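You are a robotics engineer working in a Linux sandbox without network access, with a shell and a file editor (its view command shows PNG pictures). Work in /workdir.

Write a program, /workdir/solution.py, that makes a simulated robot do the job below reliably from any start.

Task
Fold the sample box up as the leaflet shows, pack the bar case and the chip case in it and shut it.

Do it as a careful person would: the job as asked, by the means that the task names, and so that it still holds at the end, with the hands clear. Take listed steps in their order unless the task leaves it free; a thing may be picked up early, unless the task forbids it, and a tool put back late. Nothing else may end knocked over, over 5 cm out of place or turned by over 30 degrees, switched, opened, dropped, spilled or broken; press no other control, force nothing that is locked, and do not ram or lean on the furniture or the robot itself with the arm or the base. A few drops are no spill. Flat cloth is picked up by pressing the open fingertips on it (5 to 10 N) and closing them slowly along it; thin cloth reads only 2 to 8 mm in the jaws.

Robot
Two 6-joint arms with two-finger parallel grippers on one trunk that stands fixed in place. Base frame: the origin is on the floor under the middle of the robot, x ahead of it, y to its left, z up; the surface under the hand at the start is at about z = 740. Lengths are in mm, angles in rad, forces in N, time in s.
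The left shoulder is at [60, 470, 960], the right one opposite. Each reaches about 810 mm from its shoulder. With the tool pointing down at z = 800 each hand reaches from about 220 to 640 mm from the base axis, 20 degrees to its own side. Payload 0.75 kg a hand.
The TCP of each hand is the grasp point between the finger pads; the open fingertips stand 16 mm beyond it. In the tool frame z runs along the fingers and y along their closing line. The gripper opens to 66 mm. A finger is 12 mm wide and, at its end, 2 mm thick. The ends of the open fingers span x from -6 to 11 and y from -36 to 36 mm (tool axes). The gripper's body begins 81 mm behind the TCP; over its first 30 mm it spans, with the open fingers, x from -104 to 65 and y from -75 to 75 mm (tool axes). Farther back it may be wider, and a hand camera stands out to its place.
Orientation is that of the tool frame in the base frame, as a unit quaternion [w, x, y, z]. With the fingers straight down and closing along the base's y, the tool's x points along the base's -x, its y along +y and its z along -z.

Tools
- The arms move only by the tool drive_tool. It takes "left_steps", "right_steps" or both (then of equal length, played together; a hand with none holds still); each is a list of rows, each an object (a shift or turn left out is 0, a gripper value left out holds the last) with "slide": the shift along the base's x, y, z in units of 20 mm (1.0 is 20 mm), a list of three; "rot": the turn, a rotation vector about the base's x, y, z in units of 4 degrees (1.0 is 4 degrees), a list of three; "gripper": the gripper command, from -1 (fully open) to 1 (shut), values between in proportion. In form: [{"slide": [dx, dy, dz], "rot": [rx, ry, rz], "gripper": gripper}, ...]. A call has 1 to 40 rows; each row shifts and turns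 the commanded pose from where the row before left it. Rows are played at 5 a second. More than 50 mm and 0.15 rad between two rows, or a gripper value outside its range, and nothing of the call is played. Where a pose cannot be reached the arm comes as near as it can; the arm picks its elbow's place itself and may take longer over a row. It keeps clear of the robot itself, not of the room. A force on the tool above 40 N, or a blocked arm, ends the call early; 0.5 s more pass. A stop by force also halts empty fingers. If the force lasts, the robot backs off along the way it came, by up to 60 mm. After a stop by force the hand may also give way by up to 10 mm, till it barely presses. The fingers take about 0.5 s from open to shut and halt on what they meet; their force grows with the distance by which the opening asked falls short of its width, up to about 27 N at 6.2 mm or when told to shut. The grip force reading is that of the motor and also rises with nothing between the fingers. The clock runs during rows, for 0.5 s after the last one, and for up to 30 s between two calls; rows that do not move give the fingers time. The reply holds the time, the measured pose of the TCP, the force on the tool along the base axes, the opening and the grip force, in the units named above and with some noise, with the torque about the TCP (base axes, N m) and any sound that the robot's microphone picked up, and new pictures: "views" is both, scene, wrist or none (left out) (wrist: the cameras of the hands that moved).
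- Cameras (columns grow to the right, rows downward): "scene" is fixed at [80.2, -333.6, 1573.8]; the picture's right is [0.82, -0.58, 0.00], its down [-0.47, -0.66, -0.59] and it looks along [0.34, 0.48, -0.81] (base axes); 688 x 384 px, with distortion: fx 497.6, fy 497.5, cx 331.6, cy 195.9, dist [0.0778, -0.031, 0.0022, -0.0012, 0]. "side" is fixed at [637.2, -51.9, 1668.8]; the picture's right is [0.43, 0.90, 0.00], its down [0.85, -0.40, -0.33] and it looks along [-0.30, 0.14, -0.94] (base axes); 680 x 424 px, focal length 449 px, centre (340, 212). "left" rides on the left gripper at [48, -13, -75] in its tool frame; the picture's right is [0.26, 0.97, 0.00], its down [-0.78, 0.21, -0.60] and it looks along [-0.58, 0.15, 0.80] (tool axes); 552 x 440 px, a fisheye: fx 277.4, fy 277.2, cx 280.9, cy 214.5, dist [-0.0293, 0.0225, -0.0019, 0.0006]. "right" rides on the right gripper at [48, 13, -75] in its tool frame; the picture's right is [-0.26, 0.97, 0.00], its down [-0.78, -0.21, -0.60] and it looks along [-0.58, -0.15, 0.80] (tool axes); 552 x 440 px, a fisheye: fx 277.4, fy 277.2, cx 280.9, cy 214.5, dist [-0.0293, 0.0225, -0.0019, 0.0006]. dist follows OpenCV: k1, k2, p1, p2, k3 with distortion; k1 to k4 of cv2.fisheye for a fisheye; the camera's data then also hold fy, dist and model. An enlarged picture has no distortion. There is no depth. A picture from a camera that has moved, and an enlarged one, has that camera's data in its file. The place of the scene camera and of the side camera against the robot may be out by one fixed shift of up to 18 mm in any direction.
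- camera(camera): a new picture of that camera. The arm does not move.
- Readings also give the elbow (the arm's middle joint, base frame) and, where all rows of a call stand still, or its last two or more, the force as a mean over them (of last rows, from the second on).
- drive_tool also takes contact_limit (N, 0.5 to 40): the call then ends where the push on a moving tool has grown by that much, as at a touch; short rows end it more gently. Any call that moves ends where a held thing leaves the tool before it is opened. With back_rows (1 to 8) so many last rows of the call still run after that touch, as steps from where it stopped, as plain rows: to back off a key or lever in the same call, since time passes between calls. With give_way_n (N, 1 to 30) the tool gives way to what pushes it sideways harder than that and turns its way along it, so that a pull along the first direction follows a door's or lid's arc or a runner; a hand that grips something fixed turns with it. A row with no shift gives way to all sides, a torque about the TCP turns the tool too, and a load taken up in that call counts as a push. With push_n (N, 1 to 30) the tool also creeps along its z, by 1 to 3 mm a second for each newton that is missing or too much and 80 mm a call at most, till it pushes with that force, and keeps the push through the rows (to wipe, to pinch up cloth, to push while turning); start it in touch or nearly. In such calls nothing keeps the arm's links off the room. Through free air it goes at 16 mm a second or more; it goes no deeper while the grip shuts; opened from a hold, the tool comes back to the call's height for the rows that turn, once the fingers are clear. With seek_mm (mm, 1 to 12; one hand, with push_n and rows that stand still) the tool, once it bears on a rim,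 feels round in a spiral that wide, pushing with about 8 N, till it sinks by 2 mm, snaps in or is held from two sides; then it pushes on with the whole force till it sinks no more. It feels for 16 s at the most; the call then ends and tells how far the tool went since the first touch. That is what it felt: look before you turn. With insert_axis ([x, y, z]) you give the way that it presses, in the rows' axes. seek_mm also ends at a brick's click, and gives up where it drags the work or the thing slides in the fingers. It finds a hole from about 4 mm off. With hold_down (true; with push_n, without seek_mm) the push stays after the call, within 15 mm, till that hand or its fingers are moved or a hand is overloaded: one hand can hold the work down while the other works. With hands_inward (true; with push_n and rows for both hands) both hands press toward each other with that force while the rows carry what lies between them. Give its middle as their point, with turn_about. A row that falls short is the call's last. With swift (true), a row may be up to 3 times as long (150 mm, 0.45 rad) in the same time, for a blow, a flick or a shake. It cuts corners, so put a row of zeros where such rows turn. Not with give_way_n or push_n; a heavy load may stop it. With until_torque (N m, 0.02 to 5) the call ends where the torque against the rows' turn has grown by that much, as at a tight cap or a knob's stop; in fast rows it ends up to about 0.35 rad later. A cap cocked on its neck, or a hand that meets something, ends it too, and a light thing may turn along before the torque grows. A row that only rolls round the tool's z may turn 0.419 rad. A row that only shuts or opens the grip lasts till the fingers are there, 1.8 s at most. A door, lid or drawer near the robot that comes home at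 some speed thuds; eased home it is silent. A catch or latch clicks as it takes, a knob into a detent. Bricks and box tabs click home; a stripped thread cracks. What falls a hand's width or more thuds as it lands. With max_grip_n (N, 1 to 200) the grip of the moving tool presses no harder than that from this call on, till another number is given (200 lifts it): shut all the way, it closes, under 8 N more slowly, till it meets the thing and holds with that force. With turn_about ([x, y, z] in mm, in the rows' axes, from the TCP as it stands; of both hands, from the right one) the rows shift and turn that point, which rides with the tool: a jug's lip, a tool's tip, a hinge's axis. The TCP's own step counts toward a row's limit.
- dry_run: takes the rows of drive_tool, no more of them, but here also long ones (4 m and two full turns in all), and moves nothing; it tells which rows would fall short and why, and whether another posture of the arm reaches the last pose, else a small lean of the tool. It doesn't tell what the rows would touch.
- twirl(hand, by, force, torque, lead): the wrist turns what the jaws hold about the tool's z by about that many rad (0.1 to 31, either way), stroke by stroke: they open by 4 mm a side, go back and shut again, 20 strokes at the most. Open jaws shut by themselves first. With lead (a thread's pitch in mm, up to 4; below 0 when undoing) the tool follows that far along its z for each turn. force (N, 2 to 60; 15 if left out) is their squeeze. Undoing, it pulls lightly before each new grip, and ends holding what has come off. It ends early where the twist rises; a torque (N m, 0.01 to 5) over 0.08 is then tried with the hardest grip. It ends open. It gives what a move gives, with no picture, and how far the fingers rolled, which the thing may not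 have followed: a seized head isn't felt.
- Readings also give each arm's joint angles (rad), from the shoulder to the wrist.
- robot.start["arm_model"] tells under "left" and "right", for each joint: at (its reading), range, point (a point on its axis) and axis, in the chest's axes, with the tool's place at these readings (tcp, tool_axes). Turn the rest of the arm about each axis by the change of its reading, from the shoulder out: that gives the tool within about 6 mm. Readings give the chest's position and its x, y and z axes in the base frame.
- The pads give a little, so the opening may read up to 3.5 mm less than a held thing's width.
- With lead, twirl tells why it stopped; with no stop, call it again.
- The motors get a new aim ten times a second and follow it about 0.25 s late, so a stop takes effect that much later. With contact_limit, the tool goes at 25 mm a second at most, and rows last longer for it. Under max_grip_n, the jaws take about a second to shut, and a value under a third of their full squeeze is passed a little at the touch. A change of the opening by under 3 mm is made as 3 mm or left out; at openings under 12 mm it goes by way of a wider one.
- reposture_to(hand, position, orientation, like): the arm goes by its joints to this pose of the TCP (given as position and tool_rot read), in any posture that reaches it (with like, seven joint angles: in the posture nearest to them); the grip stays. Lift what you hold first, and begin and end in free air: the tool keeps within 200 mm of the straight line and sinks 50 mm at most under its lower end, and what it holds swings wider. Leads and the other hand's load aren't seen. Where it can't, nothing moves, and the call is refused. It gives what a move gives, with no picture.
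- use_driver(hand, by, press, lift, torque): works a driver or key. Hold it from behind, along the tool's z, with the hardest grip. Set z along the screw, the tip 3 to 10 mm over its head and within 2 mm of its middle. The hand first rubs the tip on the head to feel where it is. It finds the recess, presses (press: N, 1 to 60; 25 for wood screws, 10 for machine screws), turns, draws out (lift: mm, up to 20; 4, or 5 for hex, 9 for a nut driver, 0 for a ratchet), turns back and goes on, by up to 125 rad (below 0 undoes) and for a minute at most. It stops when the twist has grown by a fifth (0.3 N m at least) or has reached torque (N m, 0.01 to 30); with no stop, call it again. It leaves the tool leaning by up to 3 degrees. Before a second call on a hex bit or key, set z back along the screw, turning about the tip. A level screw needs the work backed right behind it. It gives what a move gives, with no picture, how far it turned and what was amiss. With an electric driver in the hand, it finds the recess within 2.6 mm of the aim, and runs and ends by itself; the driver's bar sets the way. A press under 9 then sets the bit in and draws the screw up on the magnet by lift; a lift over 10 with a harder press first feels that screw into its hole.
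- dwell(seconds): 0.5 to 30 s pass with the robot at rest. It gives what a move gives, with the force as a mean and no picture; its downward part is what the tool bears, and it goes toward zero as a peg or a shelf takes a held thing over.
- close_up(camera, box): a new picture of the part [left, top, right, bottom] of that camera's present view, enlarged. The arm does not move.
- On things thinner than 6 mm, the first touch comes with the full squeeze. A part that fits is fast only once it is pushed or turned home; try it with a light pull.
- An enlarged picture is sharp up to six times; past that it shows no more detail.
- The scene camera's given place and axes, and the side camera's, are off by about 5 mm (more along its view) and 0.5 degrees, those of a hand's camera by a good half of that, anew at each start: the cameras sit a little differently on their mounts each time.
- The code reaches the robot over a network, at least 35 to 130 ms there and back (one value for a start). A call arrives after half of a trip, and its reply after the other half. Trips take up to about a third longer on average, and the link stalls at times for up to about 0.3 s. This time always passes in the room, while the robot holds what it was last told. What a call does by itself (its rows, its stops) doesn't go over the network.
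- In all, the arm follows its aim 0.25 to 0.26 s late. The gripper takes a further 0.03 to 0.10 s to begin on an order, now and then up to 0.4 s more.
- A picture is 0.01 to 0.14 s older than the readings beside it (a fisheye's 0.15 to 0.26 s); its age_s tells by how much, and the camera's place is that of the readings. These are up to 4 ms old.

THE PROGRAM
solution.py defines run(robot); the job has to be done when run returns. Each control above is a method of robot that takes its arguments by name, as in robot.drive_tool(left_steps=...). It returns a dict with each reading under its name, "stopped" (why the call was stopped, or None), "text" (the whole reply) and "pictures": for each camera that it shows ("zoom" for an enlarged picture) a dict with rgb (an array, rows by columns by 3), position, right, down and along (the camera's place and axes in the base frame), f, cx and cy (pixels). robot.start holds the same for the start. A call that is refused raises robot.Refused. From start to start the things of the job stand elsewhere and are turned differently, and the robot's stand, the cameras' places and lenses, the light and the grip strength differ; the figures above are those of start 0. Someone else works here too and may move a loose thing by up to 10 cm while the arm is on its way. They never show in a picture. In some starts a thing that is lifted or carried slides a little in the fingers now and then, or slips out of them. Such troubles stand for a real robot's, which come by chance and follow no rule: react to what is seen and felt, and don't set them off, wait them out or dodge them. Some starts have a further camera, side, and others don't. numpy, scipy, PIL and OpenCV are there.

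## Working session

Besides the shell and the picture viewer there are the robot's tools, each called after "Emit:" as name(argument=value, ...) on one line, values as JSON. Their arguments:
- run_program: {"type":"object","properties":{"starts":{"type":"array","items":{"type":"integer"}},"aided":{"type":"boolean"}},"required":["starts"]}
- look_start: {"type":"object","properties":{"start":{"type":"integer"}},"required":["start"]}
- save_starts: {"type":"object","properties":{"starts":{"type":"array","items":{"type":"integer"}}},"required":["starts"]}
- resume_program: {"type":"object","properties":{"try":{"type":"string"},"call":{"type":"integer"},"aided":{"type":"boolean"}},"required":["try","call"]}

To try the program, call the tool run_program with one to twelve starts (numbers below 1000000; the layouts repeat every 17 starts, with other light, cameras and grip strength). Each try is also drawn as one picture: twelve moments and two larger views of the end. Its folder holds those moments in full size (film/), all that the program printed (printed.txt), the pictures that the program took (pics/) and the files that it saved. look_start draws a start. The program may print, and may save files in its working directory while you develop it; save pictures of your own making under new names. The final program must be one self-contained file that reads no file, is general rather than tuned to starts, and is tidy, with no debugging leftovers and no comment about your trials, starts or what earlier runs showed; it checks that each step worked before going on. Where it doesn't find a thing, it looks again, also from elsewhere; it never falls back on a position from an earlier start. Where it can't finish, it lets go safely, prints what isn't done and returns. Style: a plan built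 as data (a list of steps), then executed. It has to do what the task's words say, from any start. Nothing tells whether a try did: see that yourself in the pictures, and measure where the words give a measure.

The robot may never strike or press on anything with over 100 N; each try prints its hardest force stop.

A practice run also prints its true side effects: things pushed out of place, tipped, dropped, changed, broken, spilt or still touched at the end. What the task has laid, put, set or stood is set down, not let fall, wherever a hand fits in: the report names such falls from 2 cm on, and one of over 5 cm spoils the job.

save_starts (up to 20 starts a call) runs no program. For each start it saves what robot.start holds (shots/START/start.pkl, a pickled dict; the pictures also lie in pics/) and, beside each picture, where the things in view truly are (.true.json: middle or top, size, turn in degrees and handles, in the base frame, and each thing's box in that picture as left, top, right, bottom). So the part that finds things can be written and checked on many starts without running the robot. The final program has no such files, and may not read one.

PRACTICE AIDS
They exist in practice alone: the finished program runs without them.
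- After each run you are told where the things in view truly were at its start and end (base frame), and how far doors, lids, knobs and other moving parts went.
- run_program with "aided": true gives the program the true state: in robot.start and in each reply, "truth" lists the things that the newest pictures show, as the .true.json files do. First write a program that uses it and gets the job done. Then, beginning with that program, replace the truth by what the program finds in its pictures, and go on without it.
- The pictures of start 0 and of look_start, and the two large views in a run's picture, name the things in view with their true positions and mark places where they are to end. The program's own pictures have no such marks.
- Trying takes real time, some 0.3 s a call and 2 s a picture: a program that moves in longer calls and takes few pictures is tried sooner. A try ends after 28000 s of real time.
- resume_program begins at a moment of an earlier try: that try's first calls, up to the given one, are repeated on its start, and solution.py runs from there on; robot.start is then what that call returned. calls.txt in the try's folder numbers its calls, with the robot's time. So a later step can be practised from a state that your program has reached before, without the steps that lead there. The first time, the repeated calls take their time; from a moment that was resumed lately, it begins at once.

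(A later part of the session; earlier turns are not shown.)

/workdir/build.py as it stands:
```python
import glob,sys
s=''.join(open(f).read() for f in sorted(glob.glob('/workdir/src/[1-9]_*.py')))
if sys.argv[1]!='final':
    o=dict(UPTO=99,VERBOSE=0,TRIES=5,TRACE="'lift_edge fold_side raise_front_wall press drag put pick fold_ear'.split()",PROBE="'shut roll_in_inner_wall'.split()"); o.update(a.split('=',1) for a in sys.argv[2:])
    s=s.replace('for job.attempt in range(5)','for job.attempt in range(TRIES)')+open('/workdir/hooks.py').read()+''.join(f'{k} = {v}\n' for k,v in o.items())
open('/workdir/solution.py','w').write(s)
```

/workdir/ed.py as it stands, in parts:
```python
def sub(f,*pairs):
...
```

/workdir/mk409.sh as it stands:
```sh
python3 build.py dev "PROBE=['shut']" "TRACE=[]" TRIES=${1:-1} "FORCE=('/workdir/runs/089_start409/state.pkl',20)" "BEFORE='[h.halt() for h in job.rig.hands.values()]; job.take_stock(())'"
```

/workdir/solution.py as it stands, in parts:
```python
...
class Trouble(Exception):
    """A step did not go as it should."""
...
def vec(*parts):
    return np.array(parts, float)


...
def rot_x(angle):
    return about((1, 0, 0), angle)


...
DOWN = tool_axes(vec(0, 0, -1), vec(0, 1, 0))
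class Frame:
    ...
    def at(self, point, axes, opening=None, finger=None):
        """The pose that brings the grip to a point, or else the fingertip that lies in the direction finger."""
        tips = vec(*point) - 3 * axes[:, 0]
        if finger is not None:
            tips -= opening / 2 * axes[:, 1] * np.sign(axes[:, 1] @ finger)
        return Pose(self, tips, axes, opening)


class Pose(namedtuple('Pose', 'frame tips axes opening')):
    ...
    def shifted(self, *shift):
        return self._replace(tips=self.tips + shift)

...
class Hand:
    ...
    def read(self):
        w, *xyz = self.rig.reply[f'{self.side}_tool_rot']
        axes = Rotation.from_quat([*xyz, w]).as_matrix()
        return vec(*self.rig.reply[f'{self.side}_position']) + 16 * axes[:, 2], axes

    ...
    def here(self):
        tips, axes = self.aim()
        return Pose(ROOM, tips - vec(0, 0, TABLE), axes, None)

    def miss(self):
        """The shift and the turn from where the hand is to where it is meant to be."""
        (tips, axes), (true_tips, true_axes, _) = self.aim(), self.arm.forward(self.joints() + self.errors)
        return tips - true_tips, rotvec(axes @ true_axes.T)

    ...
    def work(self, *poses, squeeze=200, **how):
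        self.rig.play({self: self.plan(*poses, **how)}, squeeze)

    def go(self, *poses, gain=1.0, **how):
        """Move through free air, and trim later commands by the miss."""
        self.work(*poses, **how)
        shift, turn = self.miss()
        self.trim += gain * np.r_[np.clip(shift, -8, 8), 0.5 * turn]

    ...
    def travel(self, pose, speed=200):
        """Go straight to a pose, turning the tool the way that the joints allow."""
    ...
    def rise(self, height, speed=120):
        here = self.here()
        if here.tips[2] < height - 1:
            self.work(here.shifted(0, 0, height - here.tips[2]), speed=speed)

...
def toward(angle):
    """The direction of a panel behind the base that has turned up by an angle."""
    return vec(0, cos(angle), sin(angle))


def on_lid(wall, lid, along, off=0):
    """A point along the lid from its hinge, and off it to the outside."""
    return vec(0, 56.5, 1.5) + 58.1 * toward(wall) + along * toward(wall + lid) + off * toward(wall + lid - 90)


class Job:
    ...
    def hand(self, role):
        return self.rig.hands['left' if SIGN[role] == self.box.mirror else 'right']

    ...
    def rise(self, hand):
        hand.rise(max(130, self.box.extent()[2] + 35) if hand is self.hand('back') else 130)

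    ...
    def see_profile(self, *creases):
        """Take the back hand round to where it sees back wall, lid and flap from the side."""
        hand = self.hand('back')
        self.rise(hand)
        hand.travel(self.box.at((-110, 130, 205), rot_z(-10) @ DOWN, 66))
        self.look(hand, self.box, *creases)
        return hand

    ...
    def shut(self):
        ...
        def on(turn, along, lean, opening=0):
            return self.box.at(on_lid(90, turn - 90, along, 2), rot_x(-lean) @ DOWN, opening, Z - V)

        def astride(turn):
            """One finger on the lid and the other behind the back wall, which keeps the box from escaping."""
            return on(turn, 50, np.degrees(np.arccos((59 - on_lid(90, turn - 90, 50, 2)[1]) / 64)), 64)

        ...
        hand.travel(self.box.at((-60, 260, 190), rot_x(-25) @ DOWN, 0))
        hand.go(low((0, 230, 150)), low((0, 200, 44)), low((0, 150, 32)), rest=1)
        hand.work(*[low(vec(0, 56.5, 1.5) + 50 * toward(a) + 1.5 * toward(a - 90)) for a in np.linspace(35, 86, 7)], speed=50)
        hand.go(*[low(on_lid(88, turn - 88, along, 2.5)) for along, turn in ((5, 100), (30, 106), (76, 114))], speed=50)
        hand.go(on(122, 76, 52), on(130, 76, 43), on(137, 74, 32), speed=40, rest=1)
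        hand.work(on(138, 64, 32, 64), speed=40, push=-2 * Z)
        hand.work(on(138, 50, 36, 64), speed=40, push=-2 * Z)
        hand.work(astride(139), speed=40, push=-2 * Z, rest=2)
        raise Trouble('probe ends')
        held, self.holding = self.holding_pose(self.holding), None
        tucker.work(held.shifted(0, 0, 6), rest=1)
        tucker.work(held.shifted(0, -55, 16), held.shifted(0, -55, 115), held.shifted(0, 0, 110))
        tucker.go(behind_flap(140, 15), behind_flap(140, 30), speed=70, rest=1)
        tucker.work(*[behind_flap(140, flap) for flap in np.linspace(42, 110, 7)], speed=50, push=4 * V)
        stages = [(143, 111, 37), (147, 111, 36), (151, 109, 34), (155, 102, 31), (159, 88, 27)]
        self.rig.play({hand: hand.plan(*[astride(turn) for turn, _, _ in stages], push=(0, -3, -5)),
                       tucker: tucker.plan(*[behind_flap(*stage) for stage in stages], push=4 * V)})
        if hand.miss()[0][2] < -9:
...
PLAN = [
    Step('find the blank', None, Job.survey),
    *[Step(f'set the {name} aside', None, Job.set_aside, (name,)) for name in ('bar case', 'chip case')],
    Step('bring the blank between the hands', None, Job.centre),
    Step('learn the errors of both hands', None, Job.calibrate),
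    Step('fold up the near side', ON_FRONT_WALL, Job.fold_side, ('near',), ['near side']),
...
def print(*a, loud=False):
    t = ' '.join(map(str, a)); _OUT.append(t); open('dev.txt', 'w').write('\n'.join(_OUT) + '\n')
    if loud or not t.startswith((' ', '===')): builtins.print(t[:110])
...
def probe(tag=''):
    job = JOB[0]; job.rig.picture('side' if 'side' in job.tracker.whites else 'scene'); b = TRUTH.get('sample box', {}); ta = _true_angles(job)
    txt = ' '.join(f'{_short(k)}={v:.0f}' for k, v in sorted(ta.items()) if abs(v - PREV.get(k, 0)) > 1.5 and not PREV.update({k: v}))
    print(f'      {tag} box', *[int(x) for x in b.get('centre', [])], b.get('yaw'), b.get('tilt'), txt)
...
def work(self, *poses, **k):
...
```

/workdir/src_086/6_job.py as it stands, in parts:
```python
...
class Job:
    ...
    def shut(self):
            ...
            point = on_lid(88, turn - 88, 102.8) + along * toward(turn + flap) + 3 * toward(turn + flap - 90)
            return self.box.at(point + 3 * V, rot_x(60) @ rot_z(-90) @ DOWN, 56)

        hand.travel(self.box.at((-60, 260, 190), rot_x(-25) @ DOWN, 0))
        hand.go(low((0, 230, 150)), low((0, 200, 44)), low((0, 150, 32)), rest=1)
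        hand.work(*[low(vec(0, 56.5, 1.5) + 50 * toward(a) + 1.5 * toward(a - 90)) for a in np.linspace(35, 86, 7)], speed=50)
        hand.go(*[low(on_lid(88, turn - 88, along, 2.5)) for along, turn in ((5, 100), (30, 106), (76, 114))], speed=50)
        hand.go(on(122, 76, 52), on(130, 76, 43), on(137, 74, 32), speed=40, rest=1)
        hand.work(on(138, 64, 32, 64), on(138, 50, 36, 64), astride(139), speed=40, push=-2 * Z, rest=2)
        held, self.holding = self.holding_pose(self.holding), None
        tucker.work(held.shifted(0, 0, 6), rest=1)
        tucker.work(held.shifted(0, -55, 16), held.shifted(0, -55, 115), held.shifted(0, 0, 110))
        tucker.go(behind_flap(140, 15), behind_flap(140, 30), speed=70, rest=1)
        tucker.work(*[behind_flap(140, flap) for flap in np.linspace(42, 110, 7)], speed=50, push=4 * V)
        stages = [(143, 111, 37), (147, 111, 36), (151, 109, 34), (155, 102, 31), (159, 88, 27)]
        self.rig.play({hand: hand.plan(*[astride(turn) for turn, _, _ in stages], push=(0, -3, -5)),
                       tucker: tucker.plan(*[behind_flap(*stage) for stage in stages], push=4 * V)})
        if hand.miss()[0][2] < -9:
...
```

Emit:
resume_program(try="086_start409", call=455, aided=true)

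```text
start 409: the program ran to its end; ended at 878 s after 28 calls; force stops 0; side effects: sample box roll is still touched; sample box lid is still touched; picture: runs/091_start409/film.png
truly, at the start (base frame, mm): sample box middle [285.0, 24.0, 741.0], turned 10.0 degrees; bar case middle [325.0, -248.0, 748.0], turned -12.0 degrees; sample box inside top [285.0, 26.0, 743.0], turned 10.0 degrees; chip case middle [439.0, -207.0, 748.0], turned -74.0 degrees; sample box back wall middle [271.0, 109.0, 741.0], turned to -0.0 degrees (shut 90.0, open 0.0); sample box right side middle [384.0, 41.0, 741.0], turned to -0.0 degrees (shut 90.0, open 0.0); sample box left side middle [186.0, 8.0, 741.0], turned to -0.0 degrees (shut 90.0, open 0.0); sample box front wall middle [299.0, -60.0, 741.0], turned to -0.0 degrees (shut 90.0, open 0.0); sample box right back ear middle [371.0, 122.0, 741.0], turned to 0.0 degrees (shut 90.0, open 0.0); sample box left back ear middle [172.0, 89.0, 741.0], turned to 0.0 degrees (shut 90.0, open 0.0); sample box wall top middle [305.0, -92.0, 741.0], turned to -0.0 degrees (shut 90.0, open 0.0); sample box right front ear middle [398.0, -41.0, 741.0], turned to -0.0 degrees (shut 90.0, open 0.0); sample box left front ear middle [200.0, -74.0, 741.0], turned to -0.0 degrees (shut 90.0, open 0.0); sample box lid middle [258.0, 188.0, 741.0], turned to -0.0 degrees (shut 90.0, open 0.0); sample box inner wall middle [310.0, -124.0, 741.0], turned to -0.0 degrees (shut 90.0, open 0.0); sample box right lid wing middle [343.0, 205.0, 741.0], turned to 0.0 degrees (shut 90.0, open 0.0)
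truly, at the end (base frame, mm): sample box middle [365.0, -10.0, 741.0], turned 3.0 degrees; bar case middle [363.0, -5.0, 751.0], turned 5.0 degrees; sample box inside top [364.0, -8.0, 743.0], turned 3.0 degrees; chip case middle [366.0, -7.0, 767.0], turned 5.0 degrees; sample box wall top middle [368.0, -63.0, 799.0], turned to 94.5 degrees (shut 90.0, open 0.0); sample box front wall middle [368.0, -67.0, 771.0], turned to 89.9 degrees (shut 90.0, open 0.0); sample box inner wall middle [368.0, -60.0, 770.0], turned to 84.7 degrees (shut 90.0, open 0.0); sample box lid middle [364.0, 6.0, 832.0], turned to 50.4 degrees (shut 90.0, open 0.0); sample box back wall middle [361.0, 46.0, 771.0], turned to 90.4 degrees (shut 90.0, open 0.0); sample box lid flap middle [367.0, -57.0, 859.0], turned to 51.7 degrees (shut 90.0, open 0.0); sample box right back ear middle [403.0, 45.0, 770.0], turned to 90.0 degrees (shut 90.0, open 0.0); sample box left back ear middle [319.0, 40.0, 771.0], turned to 90.0 degrees (shut 90.0, open 0.0); sample box right lid wing middle [430.0, -5.0, 818.0], turned to 92.8 degrees (shut 90.0, open 0.0); sample box left lid wing middle [300.0, -13.0, 818.0], turned to 95.5 degrees (shut 90.0, open 0.0); sample box right side middle [435.0, -6.0, 771.0], turned to 91.0 degrees (shut 90.0, open 0.0); sample box left side middle [293.0, -14.0, 771.0], turned to 89.9 degrees (shut 90.0, open 0.0)
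truly, parts that move: sample box back wall turns from 90 (shut) to 0 (open) degrees: -0 at the start, -0.5 to 90.5 on the way, 90.4 at the end; sample box right side turns from 90 (shut) to 0 (open) degrees: -0 at the start, -0 to 143.8 on the way, 91 at the end; sample box left side turns from 90 (shut) to 0 (open) degrees: -0 at the start, -0 to 148.9 on the way, 89.9 at the end; sample box front wall turns from 90 (shut) to 0 (open) degrees: -0 at the start, -0.8 to 90.5 on the way, 89.9 at the end; sample box right back ear turns from 90 (shut) to 0 (open) degrees: 0 at the start, -15.4 to 154.4 on the way, 90 at the end; sample box left back ear turns from 90 (shut) to 0 (open) degrees: 0 at the start, -29 to 153.9 on the way, 90 at the end; sample box wall top turns from 90 (shut) to 0 (open) degrees: -0 at the start, -0.8 to 97.5 on the way, 94.5 at the end; sample box right front ear turns from 90 (shut) to 0 (open) degrees: -0 at the start, -15.1 to 154.5 on the way, 89.8 at the end
shut the box: probe ends
Not done: shut the box
```

```bash
cd /workdir; cut -c1-150 runs/091_start409/dev.txt
```

```text
  [504]l sam 92/0 mv[-3.9 -4.8  1.2] d[-1.8 -0.  -0.8] wt=85/95 iw=95/84 lid=9/5 f=49/53 fbe=95/88 nbe=92/86 nfe=86/90
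  [516]l sam 228/0 mv[ 1.1 -2.4  0.4] d[ 1.5 -5.  -0.7] bw=36/38 f=53/53
    [517]l shut:18 e[1.9 1.7 1.9] F[ 7 -6  1] w0.0/25.7
    [518]l shut:19 e[-3.3  1.7 -4.5] F[-5  4  5] w0.0/25.8
       box 364 -7 741 4.0 0 bw=38 ffe=90 fs=91 fw=93 f=53 fw=90 iw=84 lid=5 nfe=90 ns=90 nw=96 wt=95
    [520]l shut:20 e[ 2.4  1.5 -1.1] F[-6  7  4] w0.0/25.8
       box 365 -10 741 3.0 0 bw=84 fbe=89 lid=8 nbe=89
    [522]l shut:21 e[ 2.9 -0.6 -0.7] F[-1  3 -6] w0.0/26.1
       box 365 -10 741 3.0 0 bw=90 lid=21
    [524]l shut:22 e[-1.   0.1  5.8] F[-6 10  2] w0.0/25.9
       box 365 -10 741 3.0 0 lid=42
    [526]l shut:23 e[-2.4 -0.3 -3.9] F[ 7 -9 -2] w63.8/0.6
       box 365 -10 741 3.0 0 lid=49
    [528]l shut:24 e[-3.8 -0.4 -5.4] F[ 3 -6  2] w64.0/0.7
       box 365 -10 741 3.0 0 
    [530]l shut:25 e[-2.5 -0.  -4.9] F[ 0 -3  5] w63.8/1.0
       box 365 -10 741 3.0 0 
shut the box: probe ends
Not done: shut the box
```

```bash
cd /workdir && sh mk409.sh && python3 - <<'E'
s=open('/workdir/solution.py').read()
old="        hand.work(on(138, 64, 32, 64), on(138, 50, 36, 64), astride(139), speed=40, push=-2 * Z, rest=2)\n"
new=old+"        raise Trouble('probe ends')\n"
assert old in s
open('/workdir/solution.py','w').write(s.replace(old,new))
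E
```

```text
(no output)
```

Emit:
resume_program(try="086_start409", call=455, aided=true)

```text
start 409: the program ran to its end; ended at 876 s after 24 calls; force stops 0; side effects: sample box roll is still touched; sample box lid is still touched; picture: runs/092_start409/film.png
truly, at the start (base frame, mm): sample box middle [285.0, 24.0, 741.0], turned 10.0 degrees; bar case middle [325.0, -248.0, 748.0], turned -12.0 degrees; sample box inside top [285.0, 26.0, 743.0], turned 10.0 degrees; chip case middle [439.0, -207.0, 748.0], turned -74.0 degrees; sample box back wall middle [271.0, 109.0, 741.0], turned to -0.0 degrees (shut 90.0, open 0.0); sample box right side middle [384.0, 41.0, 741.0], turned to -0.0 degrees (shut 90.0, open 0.0); sample box left side middle [186.0, 8.0, 741.0], turned to -0.0 degrees (shut 90.0, open 0.0); sample box front wall middle [299.0, -60.0, 741.0], turned to -0.0 degrees (shut 90.0, open 0.0); sample box right back ear middle [371.0, 122.0, 741.0], turned to 0.0 degrees (shut 90.0, open 0.0); sample box left back ear middle [172.0, 89.0, 741.0], turned to 0.0 degrees (shut 90.0, open 0.0); sample box wall top middle [305.0, -92.0, 741.0], turned to -0.0 degrees (shut 90.0, open 0.0); sample box right front ear middle [398.0, -41.0, 741.0], turned to -0.0 degrees (shut 90.0, open 0.0); sample box left front ear middle [200.0, -74.0, 741.0], turned to -0.0 degrees (shut 90.0, open 0.0); sample box lid middle [258.0, 188.0, 741.0], turned to -0.0 degrees (shut 90.0, open 0.0); sample box inner wall middle [310.0, -124.0, 741.0], turned to -0.0 degrees (shut 90.0, open 0.0); sample box right lid wing middle [343.0, 205.0, 741.0], turned to 0.0 degrees (shut 90.0, open 0.0)
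truly, at the end (base frame, mm): sample box middle [364.0, -8.0, 741.0], turned 4.0 degrees; bar case middle [363.0, -4.0, 751.0], turned 5.0 degrees; sample box inside top [364.0, -7.0, 743.0], turned 4.0 degrees; chip case middle [365.0, -6.0, 767.0], turned 5.0 degrees; sample box wall top middle [367.0, -62.0, 799.0], turned to 94.8 degrees (shut 90.0, open 0.0); sample box front wall middle [368.0, -65.0, 771.0], turned to 89.5 degrees (shut 90.0, open 0.0); sample box lid middle [363.0, 7.0, 831.0], turned to 52.6 degrees (shut 90.0, open 0.0); sample box inner wall middle [367.0, -58.0, 770.0], turned to 84.5 degrees (shut 90.0, open 0.0); sample box back wall middle [360.0, 48.0, 771.0], turned to 90.4 degrees (shut 90.0, open 0.0); sample box lid flap middle [367.0, -58.0, 855.0], turned to 51.7 degrees (shut 90.0, open 0.0); sample box right back ear middle [402.0, 47.0, 770.0], turned to 90.0 degrees (shut 90.0, open 0.0); sample box left back ear middle [318.0, 42.0, 771.0], turned to 90.1 degrees (shut 90.0, open 0.0); sample box right lid wing middle [430.0, -3.0, 816.0], turned to 92.8 degrees (shut 90.0, open 0.0); sample box left lid wing middle [299.0, -12.0, 816.0], turned to 95.5 degrees (shut 90.0, open 0.0); sample box right side middle [435.0, -4.0, 771.0], turned to 91.0 degrees (shut 90.0, open 0.0); sample box left side middle [293.0, -13.0, 771.0], turned to 89.9 degrees (shut 90.0, open 0.0)
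truly, parts that move: sample box back wall turns from 90 (shut) to 0 (open) degrees: -0 at the start, -0 to 90.4 on the way, 90.4 at the end; sample box right side turns from 90 (shut) to 0 (open) degrees: -0 at the start, -0 to 91 on the way, 91 at the end; sample box left side turns from 90 (shut) to 0 (open) degrees: -0 at the start, -0 to 89.9 on the way, 89.9 at the end; sample box front wall turns from 90 (shut) to 0 (open) degrees: -0 at the start, -0 to 89.6 on the way, 89.5 at the end; sample box right back ear turns from 90 (shut) to 0 (open) degrees: 0 at the start, 0 to 90 on the way, 90 at the end; sample box left back ear turns from 90 (shut) to 0 (open) degrees: 0 at the start, 0 to 90.1 on the way, 90.1 at the end; sample box wall top turns from 90 (shut) to 0 (open) degrees: -0 at the start, -0 to 94.9 on the way, 94.8 at the end; sample box right front ear turns from 90 (shut) to 0 (open) degrees: -0 at the start, -0 to -0 on the way, -0 at the end
shut the box: probe ends
Not done: shut the box
```

```bash
cd /workdir; cut -c1-150 runs/092_start409/dev.txt; cat runs/092_start409/calls.txt | tail -12
```

```text
  [504]l sam 92/0 mv[-3.7 -4.7  1.4] d[-1.6  0.1 -0.6] wt=85/95 iw=95/84 lid=9/5 f=49/53 fbe=95/88 nbe=92/86
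  [507]r sam 110/0 mv[0.4 0.1 0.4] d[-0.9 -3.1 -0.4] bw=35/38
  [516]l sam 228/0 mv[ 1.  -2.8  0.3] d[ 1.3 -5.4 -0.7] bw=36/38 f=53/53
    [517]l shut:18 e[0.8 1.3 2. ] F[ 7 -6 -1] w0.0/25.5
    [518]l shut:19 e[-3.1  2.5 -3.7] F[-5  4  4] w0.0/26.0
       box 364 -7 743 4.0 1 bw=39 fbe=88 fs=91 fw=93 f=53 fw=90 iw=84 lid=5 nbe=86 ns=90 nw=96 wt=95
    [520]l shut:20 e[ 2.7  1.1 -2.5] F[-5  8  3] w0.0/25.7
       box 364 -8 742 4.0 0 bw=86 fbe=90 nbe=89
    [522]l shut:21 e[ 3.1 -1.  -1.2] F[ 0  4 -4] w0.0/25.8
       box 364 -8 742 4.0 0 bw=90 lid=23
    [524]l shut:22 e[-0.8 -0.1  5.1] F[-6 10  1] w0.0/26.1
       box 364 -8 742 4.0 0 lid=44
    [526]l shut:23 e[-2.1 -0.7 -4.7] F[ 0 -2  4] w63.8/0.9
       box 364 -8 741 4.0 0 lid=53
shut the box: probe ends
Not done: shut the box
468 859.1 s camera
469 861.7 s drive_tool
470 865.1 s drive_tool
471 865.2 s camera
472 868.2 s drive_tool
473 868.3 s camera
474 870.9 s drive_tool
475 871.0 s camera
476 873.0 s drive_tool
477 873.0 s camera
478 876.3 s drive_tool
479 876.3 s camera
```

```bash
cd /workdir && cat > ab.py <<'E'

def shut_ab(self):
    hand = self.see_profile('back wall')
    for variant, dv, dz in CASES:
        def low(point): return self.box.at(point + vec(0, dv, dz), rot_x(-55) @ DOWN, 0)
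        def on(turn, along, lean, opening=0): return self.box.at(on_lid(90, turn - 90, along, 2) + vec(0, dv, dz), rot_x(-lean) @ DOWN, opening, Z - V)
        def astride(turn): return on(turn, 50, np.degrees(np.arccos((59 - on_lid(90, turn - 90, 50, 2)[1]) / 64)), 64)
        hand.travel(self.box.at((-60, 260, 190), rot_x(-25) @ DOWN, 0))
        hand.go(low((0, 230, 150)), low((0, 200, 44)), low((0, 150, 32)), rest=1)
        hand.work(*[low(vec(0, 56.5, 1.5) + 50 * toward(a) + 1.5 * toward(a - 90)) for a in np.linspace(35, 86, 7)], speed=50)
        print(' ##', variant, dv, dz, 'belief', self.box.pose)
        if variant == 'old':
            hand.go(*[low(on_lid(88, turn - 88, along, 2.5)) for along, turn in ((5, 100), (30, 106), (76, 114))], speed=50)
            hand.go(on(122, 76, 52), on(130, 76, 43), on(137, 74, 32), speed=40, rest=1); probe('tipped')
            hand.work(on(138, 64, 32, 64), on(138, 50, 36, 64), astride(139), speed=40, push=-2 * Z, rest=2)
        else:
            hand.go(*[low(on_lid(88, turn - 88, along, 2.5)) for along, turn in ((5, 100), (30, 106), (54, 114))], speed=50)
            hand.go(on(122, 54, 52), on(130, 54, 39), on(136, 54, 26), speed=40, rest=1); probe('tipped')
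            hand.work(*[on(137, 52, 26, opening) for opening in (16, 32, 48, 64)], speed=40, push=-2 * Z, rest=1)
            hand.work(on(138, 48, 38, 64), astride(139), speed=40, push=-2 * Z, rest=2)
        print(' miss', hand.miss()[0], 'F', hand.rig.reply[hand.side + '_wrist_force'], hand.width); probe('astride')
        hand.work(hand.here().shifted(0, 30, 30), speed=60); hand.rise(200)
        self.see_profile('back wall', 'lid')
    raise Trouble('probe ends')
PLAN[-1] = PLAN[-1]._replace(action=shut_ab)
E
sh mk409.sh && cat ab.py >> solution.py && echo "CASES=[('old',-5,0),('new',-5,0),('old',0,-7),('new',0,-7),('old',10,0),('new',10,0),('new',5,5),('new',-9,-4),('old',-9,-4)]" >> solution.py
```

```text
(no output)
```

Emit:
resume_program(try="086_start409", call=455, aided=true)

```text
start 409: the program ran to its end; ended at 1073 s after 125 calls; force stops 1, the hardest at 45 N; side effects: sample box roll is still touched; sample box back is still touched; sample box lid is still touched; picture: runs/093_start409/film.png
truly, at the start (base frame, mm): sample box middle [285.0, 24.0, 741.0], turned 10.0 degrees; bar case middle [325.0, -248.0, 748.0], turned -12.0 degrees; sample box inside top [285.0, 26.0, 743.0], turned 10.0 degrees; chip case middle [439.0, -207.0, 748.0], turned -74.0 degrees; sample box back wall middle [271.0, 109.0, 741.0], turned to -0.0 degrees (shut 90.0, open 0.0); sample box right side middle [384.0, 41.0, 741.0], turned to -0.0 degrees (shut 90.0, open 0.0); sample box left side middle [186.0, 8.0, 741.0], turned to -0.0 degrees (shut 90.0, open 0.0); sample box front wall middle [299.0, -60.0, 741.0], turned to -0.0 degrees (shut 90.0, open 0.0); sample box right back ear middle [371.0, 122.0, 741.0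], turned to 0.0 degrees (shut 90.0, open 0.0); sample box left back ear middle [172.0, 89.0, 741.0], turned to 0.0 degrees (shut 90.0, open 0.0); sample box wall top middle [305.0, -92.0, 741.0], turned to -0.0 degrees (shut 90.0, open 0.0); sample box right front ear middle [398.0, -41.0, 741.0], turned to -0.0 degrees (shut 90.0, open 0.0); sample box left front ear middle [200.0, -74.0, 741.0], turned to -0.0 degrees (shut 90.0, open 0.0); sample box lid middle [258.0, 188.0, 741.0], turned to -0.0 degrees (shut 90.0, open 0.0); sample box inner wall middle [310.0, -124.0, 741.0], turned to -0.0 degrees (shut 90.0, open 0.0); sample box right lid wing middle [343.0, 205.0, 741.0], turned to 0.0 degrees (shut 90.0, open 0.0)
truly, at the end (base frame, mm): sample box middle [362.0, -22.0, 741.0], turned 6.0 degrees; bar case middle [363.0, -44.0, 751.0], turned 6.0 degrees; sample box inside top [362.0, -20.0, 743.0], turned 6.0 degrees; chip case middle [366.0, -43.0, 767.0], turned 6.0 degrees; sample box wall top middle [367.0, -74.0, 799.0], turned to 94.0 degrees (shut 90.0, open 0.0); sample box lid middle [360.0, -2.0, 836.0], turned to 44.3 degrees (shut 90.0, open 0.0); sample box front wall middle [368.0, -78.0, 771.0], turned to 90.5 degrees (shut 90.0, open 0.0); sample box inner wall middle [367.0, -70.0, 770.0], turned to 85.3 degrees (shut 90.0, open 0.0); sample box lid flap middle [366.0, -62.0, 869.0], turned to 52.8 degrees (shut 90.0, open 0.0); sample box back wall middle [357.0, 34.0, 771.0], turned to 90.7 degrees (shut 90.0, open 0.0); sample box right lid wing middle [428.0, -12.0, 824.0], turned to 92.6 degrees (shut 90.0, open 0.0); sample box right back ear middle [400.0, 30.0, 770.0], turned to 100.3 degrees (shut 90.0, open 0.0); sample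 box left back ear middle [315.0, 22.0, 771.0], turned to 100.3 degrees (shut 90.0, open 0.0); sample box left lid wing middle [297.0, -25.0, 824.0], turned to 95.3 degrees (shut 90.0, open 0.0); sample box right side middle [433.0, -15.0, 771.0], turned to 90.3 degrees (shut 90.0, open 0.0); sample box left side middle [291.0, -28.0, 771.0], turned to 89.9 degrees (shut 90.0, open 0.0)
truly, parts that move: sample box back wall turns from 90 (shut) to 0 (open) degrees: -0 at the start, -0 to 91.1 on the way, 90.7 at the end; sample box right side turns from 90 (shut) to 0 (open) degrees: -0 at the start, -0 to 91 on the way, 90.3 at the end; sample box left side turns from 90 (shut) to 0 (open) degrees: -0 at the start, -0 to 89.9 on the way, 89.9 at the end; sample box front wall turns from 90 (shut) to 0 (open) degrees: -0 at the start, -0 to 90.5 on the way, 90.5 at the end; sample box right back ear turns from 90 (shut) to 0 (open) degrees: 0 at the start, 0 to 112.4 on the way, 100.3 at the end; sample box left back ear turns from 90 (shut) to 0 (open) degrees: 0 at the start, 0 to 112.4 on the way, 100.3 at the end; sample box wall top turns from 90 (shut) to 0 (open) degrees: -0 at the start, -0 to 95.1 on the way, 94 at the end; sample box right front ear turns from 90 (shut) to 0 (open) degrees: -0 at the start, -0 to -0 on the way, -0 at the end
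shut the box: stopped in row 11 (left hand): the force on the tool passed its limit at 45 N (the readings are 
Not done: shut the box
```

```bash
cd /workdir; cut -c1-150 runs/093_start409/dev.txt
```

```text
  [504]l sam 92/0 mv[-3.8 -4.9  1.3] d[-1.7 -0.1 -0.7] wt=85/95 iw=95/84 lid=9/5 f=49/53 fbe=95/88 nbe=92/86
  [513]l sam 226/0 mv[ 0.8 -2.3  0.3] d[ 1.1 -4.9 -0.8] bw=36/38 f=53/53
 ## old -5 0 belief [365.1 -11.9   3.2]
      tipped box 364 -8 745 4.0 3 bw=90 fbe=90 fs=91 fw=93 f=52 fw=90 iw=84 lid=44 nbe=90 ns=90 nw=96 wt=95
 miss [ 0.4 -1.8  5.3] F [-0.9, -0.5, 4.3] 64.0
      astride box 364 -9 743 4.0 2 lid=54
  [525]l sam 174/3 mv[ 0.5 -0.8 -0.1] d[ 1.7 -3.7 -0.9] bw=51/49 lid=26/26 nbe=92/90
 ## new -5 0 belief [365.7 -12.7   3.1]
      tipped box 364 -10 742 4.0 1 lid=44
 miss [-0.7 -2.   5.7] F [1.3, -0.4, 4.5] 64.5
      astride box 364 -10 742 4.0 1 lid=54
  [539]l sam 170/3 mv[ 0.1 -3.2  0.1] d[ 1.8 -5.9 -0.8] bw=49/49 lid=28/28 f=49/52
 ## old 0 -7 belief [365.8 -15.9   3.2]
      tipped box 364 -11 742 4.0 0 lid=48
 miss [ 0.9 -1.7  3.1] F [-0.3, -1.0, 6.1] 64.0
      astride box 364 -11 741 4.0 0 bw=87 f=43 lid=62
  [552]l sam 163/4 mv[ 0.4 -1.   0.1] d[ 2.2 -5.9 -0.7] bw=49/49 lid=32/32
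 ## new 0 -7 belief [366.2 -16.9   3.3]
      tipped box 364 -11 742 4.0 0 bw=90 lid=49
 miss [ 1.3 -1.   2.7] F [-0.6, -1.3, 6.3] 64.8
      astride box 364 -11 741 4.0 0 lid=59
  [566]l sam 167/4 mv[ 0.3 -0.7 -0.1] d[ 2.4 -6.7 -0.8] bw=48/49 lid=33/32
 ## old 10 0 belief [366.4 -17.7   3.2]
      tipped box 364 -11 741 4.0 0 bw=83 lid=51
 miss [ 0.5 -2.   3.4] F [1.3, -2.4, 4.5] 63.8
      astride box 364 -11 741 4.0 0 bw=85 lid=53
  [579]l sam 163/5 mv[-0.8  0.5 -0.1] d[ 1.7 -6.1 -1. ] bw=49/49 lid=32/32
 ## new 10 0 belief [365.7 -17.1   3. ]
      tipped box 364 -11 741 4.0 0 lid=49
 miss [ 0.2 -1.   4.6] F [0.2, -1.3, 4.2] 64.5
      astride box 364 -11 741 4.0 0 bw=87
  [593]l sam 167/4 mv[ 0.7 -0.7 -0.1] d[ 2.3 -6.9 -1. ] bw=48/49 lid=32/32
 ## new 5 5 belief [366.3 -17.9   3. ]
      tipped box 364 -12 741 4.0 0 bw=84
 miss [ 0.4 -2.1  4.3] F [0.8, -1.6, 2.9] 64.2
      astride box 364 -12 741 4.0 0 bw=87
  [607]l sam 163/5 mv[ 0.  -0.1  0.1] d[ 2.3 -6.  -0.9] bw=49/49 lid=33/32
 ## new -9 -4 belief [366.3 -18.    3.1]
      tipped box 364 -13 742 4.0 1 bw=90 fbe=92 lid=52
 miss [-3.1 -6.4  3.9] F [-2.8, 9.2, 9.2] 65.0
      astride box 365 -14 741 4.0 0 lid=58
  [621]l sam 215/6 mv[ 0.1 -2.4  0.2] d[ 1.5 -6.4 -0.7] bw=49/50 lid=34/34
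 ## old -9 -4 belief [366.5 -20.4   3.3]
    [626]l shut_ab:12 e[ 8.   7.2 19.1] F[-13  30  18] w0.0/23.3
      tipped box 361 -8 785 8.0 50 fbe=112 f=68 lid=24 nbe=112
   STOP[628] stopped in row 11 (left hand): the force on the tool passed its limit at 45 N (the readings are from
shut the box: stopped in row 11 (left hand): the force on the tool passed its limit at 45 N (the readings are from after the stop)
Not done: shut the box
```

```bash
cd /workdir && diff -r src src_086 && echo "src == src_086" && tail -2 solution.py | cut -c1-100 && grep -n "def shut" -A26 src/6_job.py | sed -n 18,27p
```

```text
src == src_086
PLAN[-1] = PLAN[-1]._replace(action=shut_ab)
CASES=[('old',-5,0),('new',-5,0),('old',0,-7),('new',0,-7),('old',10,0),('new',10,0),('new',5,5),('n
583-
584-        hand.travel(self.box.at((-60, 260, 190), rot_x(-25) @ DOWN, 0))
585-        hand.go(low((0, 230, 150)), low((0, 200, 44)), low((0, 150, 32)), rest=1)
586-        hand.work(*[low(vec(0, 56.5, 1.5) + 50 * toward(a) + 1.5 * toward(a - 90)) for a in np.linspace(35, 86, 7)], speed=50)
587-        hand.go(*[low(on_lid(88, turn - 88, along, 2.5)) for along, turn in ((5, 100), (30, 106), (76, 114))], speed=50)
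588-        hand.go(on(122, 76, 52), on(130, 76, 43), on(137, 74, 32), speed=40, rest=1)
589-        hand.work(on(138, 64, 32, 64), on(138, 50, 36, 64), astride(139), speed=40, push=-2 * Z, rest=2)
590-        held, self.holding = self.holding_pose(self.holding), None
591-        tucker.work(held.shifted(0, 0, 6), rest=1)
592-        tucker.work(held.shifted(0, -55, 16), held.shifted(0, -55, 115), held.shifted(0, 0, 110))
```

```bash
cd /workdir && PYTHONPATH=. python3 - <<'E'
from ed import sub
sub(6,("""((5, 100), (30, 106), (76, 114))], speed=50)
        hand.go(on(122, 76, 52), on(130, 76, 43), on(137, 74, 32), speed=40, rest=1)
        hand.work(on(138, 64, 32, 64), on(138, 50, 36, 64), astride(139), speed=40, push=-2 * Z, rest=2)
""","""((5, 100), (30, 106), (54, 114))], speed=50)
        hand.go(on(122, 54, 52), on(130, 54, 39), on(136, 54, 26), speed=40, rest=1)
        hand.work(*[on(137, 52, 26, opening) for opening in (16, 32, 48, 64)], speed=40, push=-2 * Z, rest=1)
        hand.work(on(138, 48, 38, 64), astride(139), speed=40, push=-2 * Z, rest=2)
        if hand.miss()[0][2] < -9:
            raise Trouble('the lower finger has not got behind the back wall')
"""))
E
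sh mk409.sh 5; diff src/6_job.py src_086/6_job.py | wc -l
```

```text
11
```

Emit:
resume_program(try="086_start409", call=455, aided=true)

```text
start 409: the program ran to its end; ended at 927 s after 54 calls; force stops 0; side effects: none; picture: runs/094_start409/film.png
truly, at the start (base frame, mm): sample box middle [285.0, 24.0, 741.0], turned 10.0 degrees; bar case middle [325.0, -248.0, 748.0], turned -12.0 degrees; sample box inside top [285.0, 26.0, 743.0], turned 10.0 degrees; chip case middle [439.0, -207.0, 748.0], turned -74.0 degrees; sample box back wall middle [271.0, 109.0, 741.0], turned to -0.0 degrees (shut 90.0, open 0.0); sample box right side middle [384.0, 41.0, 741.0], turned to -0.0 degrees (shut 90.0, open 0.0); sample box left side middle [186.0, 8.0, 741.0], turned to -0.0 degrees (shut 90.0, open 0.0); sample box front wall middle [299.0, -60.0, 741.0], turned to -0.0 degrees (shut 90.0, open 0.0); sample box right back ear middle [371.0, 122.0, 741.0], turned to 0.0 degrees (shut 90.0, open 0.0); sample box left back ear middle [172.0, 89.0, 741.0], turned to 0.0 degrees (shut 90.0, open 0.0); sample box wall top middle [305.0, -92.0, 741.0], turned to -0.0 degrees (shut 90.0, open 0.0); sample box right front ear middle [398.0, -41.0, 741.0], turned to -0.0 degrees (shut 90.0, open 0.0); sample box left front ear middle [200.0, -74.0, 741.0], turned to -0.0 degrees (shut 90.0, open 0.0); sample box lid middle [258.0, 188.0, 741.0], turned to -0.0 degrees (shut 90.0, open 0.0); sample box inner wall middle [310.0, -124.0, 741.0], turned to -0.0 degrees (shut 90.0, open 0.0); sample box right lid wing middle [343.0, 205.0, 741.0], turned to 0.0 degrees (shut 90.0, open 0.0)
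truly, at the end (base frame, mm): sample box wall top middle [369.0, -64.0, 799.0], turned to 94.5 degrees (shut 90.0, open 0.0); sample box front wall middle [369.0, -67.0, 771.0], turned to 89.6 degrees (shut 90.0, open 0.0); sample box inner wall middle [368.0, -60.0, 770.0], turned to 84.8 degrees (shut 90.0, open 0.0); sample box lid flap middle [368.0, -55.0, 769.0], turned to 84.3 degrees (shut 90.0, open 0.0); sample box back wall middle [361.0, 47.0, 771.0], turned to 88.0 degrees (shut 90.0, open 0.0); sample box left back ear middle [319.0, 40.0, 771.0], turned to 89.5 degrees (shut 90.0, open 0.0); sample box lid middle [364.0, -3.0, 796.0], turned to 95.4 degrees (shut 90.0, open 0.0); sample box left side middle [293.0, -16.0, 771.0], turned to 89.9 degrees (shut 90.0, open 0.0); sample box left lid wing middle [299.0, -10.0, 776.0], turned to 95.2 degrees (shut 90.0, open 0.0); sample box right side middle [436.0, -5.0, 771.0], turned to 91.0 degrees (shut 90.0, open 0.0)
truly, parts that move: sample box back wall turns from 90 (shut) to 0 (open) degrees: -0 at the start, -0 to 90.4 on the way, 88 at the end; sample box right side turns from 90 (shut) to 0 (open) degrees: -0 at the start, -0 to 91 on the way, 91 at the end; sample box left side turns from 90 (shut) to 0 (open) degrees: -0 at the start, -0 to 89.9 on the way, 89.9 at the end; sample box front wall turns from 90 (shut) to 0 (open) degrees: -0 at the start, -0 to 89.7 on the way, 89.6 at the end; sample box right back ear turns from 90 (shut) to 0 (open) degrees: 0 at the start, 0 to 90.1 on the way, 89.8 at the end; sample box left back ear turns from 90 (shut) to 0 (open) degrees: 0 at the start, 0 to 90.1 on the way, 89.5 at the end; sample box wall top turns from 90 (shut) to 0 (open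) degrees: -0 at the start, -0 to 94.9 on the way, 94.5 at the end; sample box right front ear turns from 90 (shut) to 0 (open) degrees: -0 at the start, -0 to -0 on the way, -0 at the end
```

```bash
cd /workdir; cut -c1-130 runs/094_start409/dev.txt; python3 build.py final
```

```text
  [504]l sam 92/0 mv[-3.8 -4.9  1.3] d[-1.7 -0.1 -0.7] wt=85/95 iw=95/84 lid=9/5 f=49/53 fbe=95/88 nbe=92/86
  [516]l sam 228/0 mv[ 1.4 -2.6  0.3] d[ 1.5 -5.4 -0.8] bw=36/38 f=53/53
    [517]l shut:18 e[2.3 1.4 1.6] F[ 7 -5  1] w0.0/25.3
    [518]l shut:19 e[-3.3  1.8 -3.5] F[-6  5  5] w0.0/25.9
       box 364 -7 741 4.0 0 bw=38 fbe=88 fs=91 fw=93 f=53 fw=90 iw=84 lid=5 nbe=86 ns=90 nw=96 wt=95
    [520]l shut:20 e[ 2.9  0.8 -2. ] F[-4  6  4] w0.0/25.8
       box 365 -12 741 4.0 0 bw=82 lid=8 nbe=89
    [522]l shut:21 e[ 3.1 -1.5 -2.3] F[ 0  4 -4] w0.0/25.8
       box 365 -12 742 4.0 0 bw=90 fbe=90 lid=20
    [524]l shut:22 e[1.  2.7 4.9] F[-5 12  2] w0.0/25.8
       box 365 -12 742 4.0 0 lid=37
    [526]l shut:23 e[-4.6 -2.2 -2.2] F[ 6 -9  0] w63.8/0.2
       box 365 -12 741 4.0 0 lid=47
    [528]l shut:24 e[-3.4 -1.3 -4.9] F[ 1 -2  4] w64.0/0.9
       box 365 -12 741 4.0 0 lid=50
    [530]r shut:28 e[ 0.1  2.6 -0.4] F[-2  0 -6] w55.8/0.0
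       box 365 -12 741 3.0 0 
    [532]r shut:29 e[0.9 1.3 1.9] F[-7 -6  2] w55.8/0.1
       box 365 -12 741 3.0 0 
    [534]r shut:30 e[0.5 1.6 1.5] F[1 2 3] w55.8/0.0
       box 365 -12 741 3.0 0 
    [536]r shut:31 e[-0.8  0.2  1.1] F[ -5 -10   3] w55.8/0.1
       box 365 -10 741 4.0 0 bw=84 f=118 lid=63
    [538]l both e[-1.8 -0.9 -2.4] F[-3  9  6]
    [538]r both e[-0.2  1.3  1.8] F[ 5  2 -5]
       box 365 -10 741 4.0 0 bw=90 f=113 lid=70
    [540]r shut:37 e[ 0.7  0.6 -0.2] F[ 6  4 -6] w55.8/0.0
       box 365 -10 741 4.0 0 f=102
    [542]l shut:38 e[-3.8  0.3 -3.6] F[-7  8  8] w64.0/1.7
       box 364 -10 741 4.0 0 f=87 lid=94
    [545]l shut:40 e[-4.6 -1.8 -3.7] F[ 5 -8 -6] w63.8/0.0
       box 365 -10 741 4.0 0 bw=88 f=84 lid=95
    [547]l shut:41 e[-2.3 -1.6 -3.9] F[-1  2 -6] w63.8/0.1
       box 365 -10 741 4.0 0 
  [554]l sam 113/0 mv[ 0.5 -3.5  0.4] d[ 0.9 -5.9 -0.5] bw=88/88 lid=92/95
  [555]l sam 115/0 mv[-0.1 -0.6  0. ] d[ 0.8 -6.5 -0.4] lid=91/95
=== 21 shut the box | call 557 t 927
```

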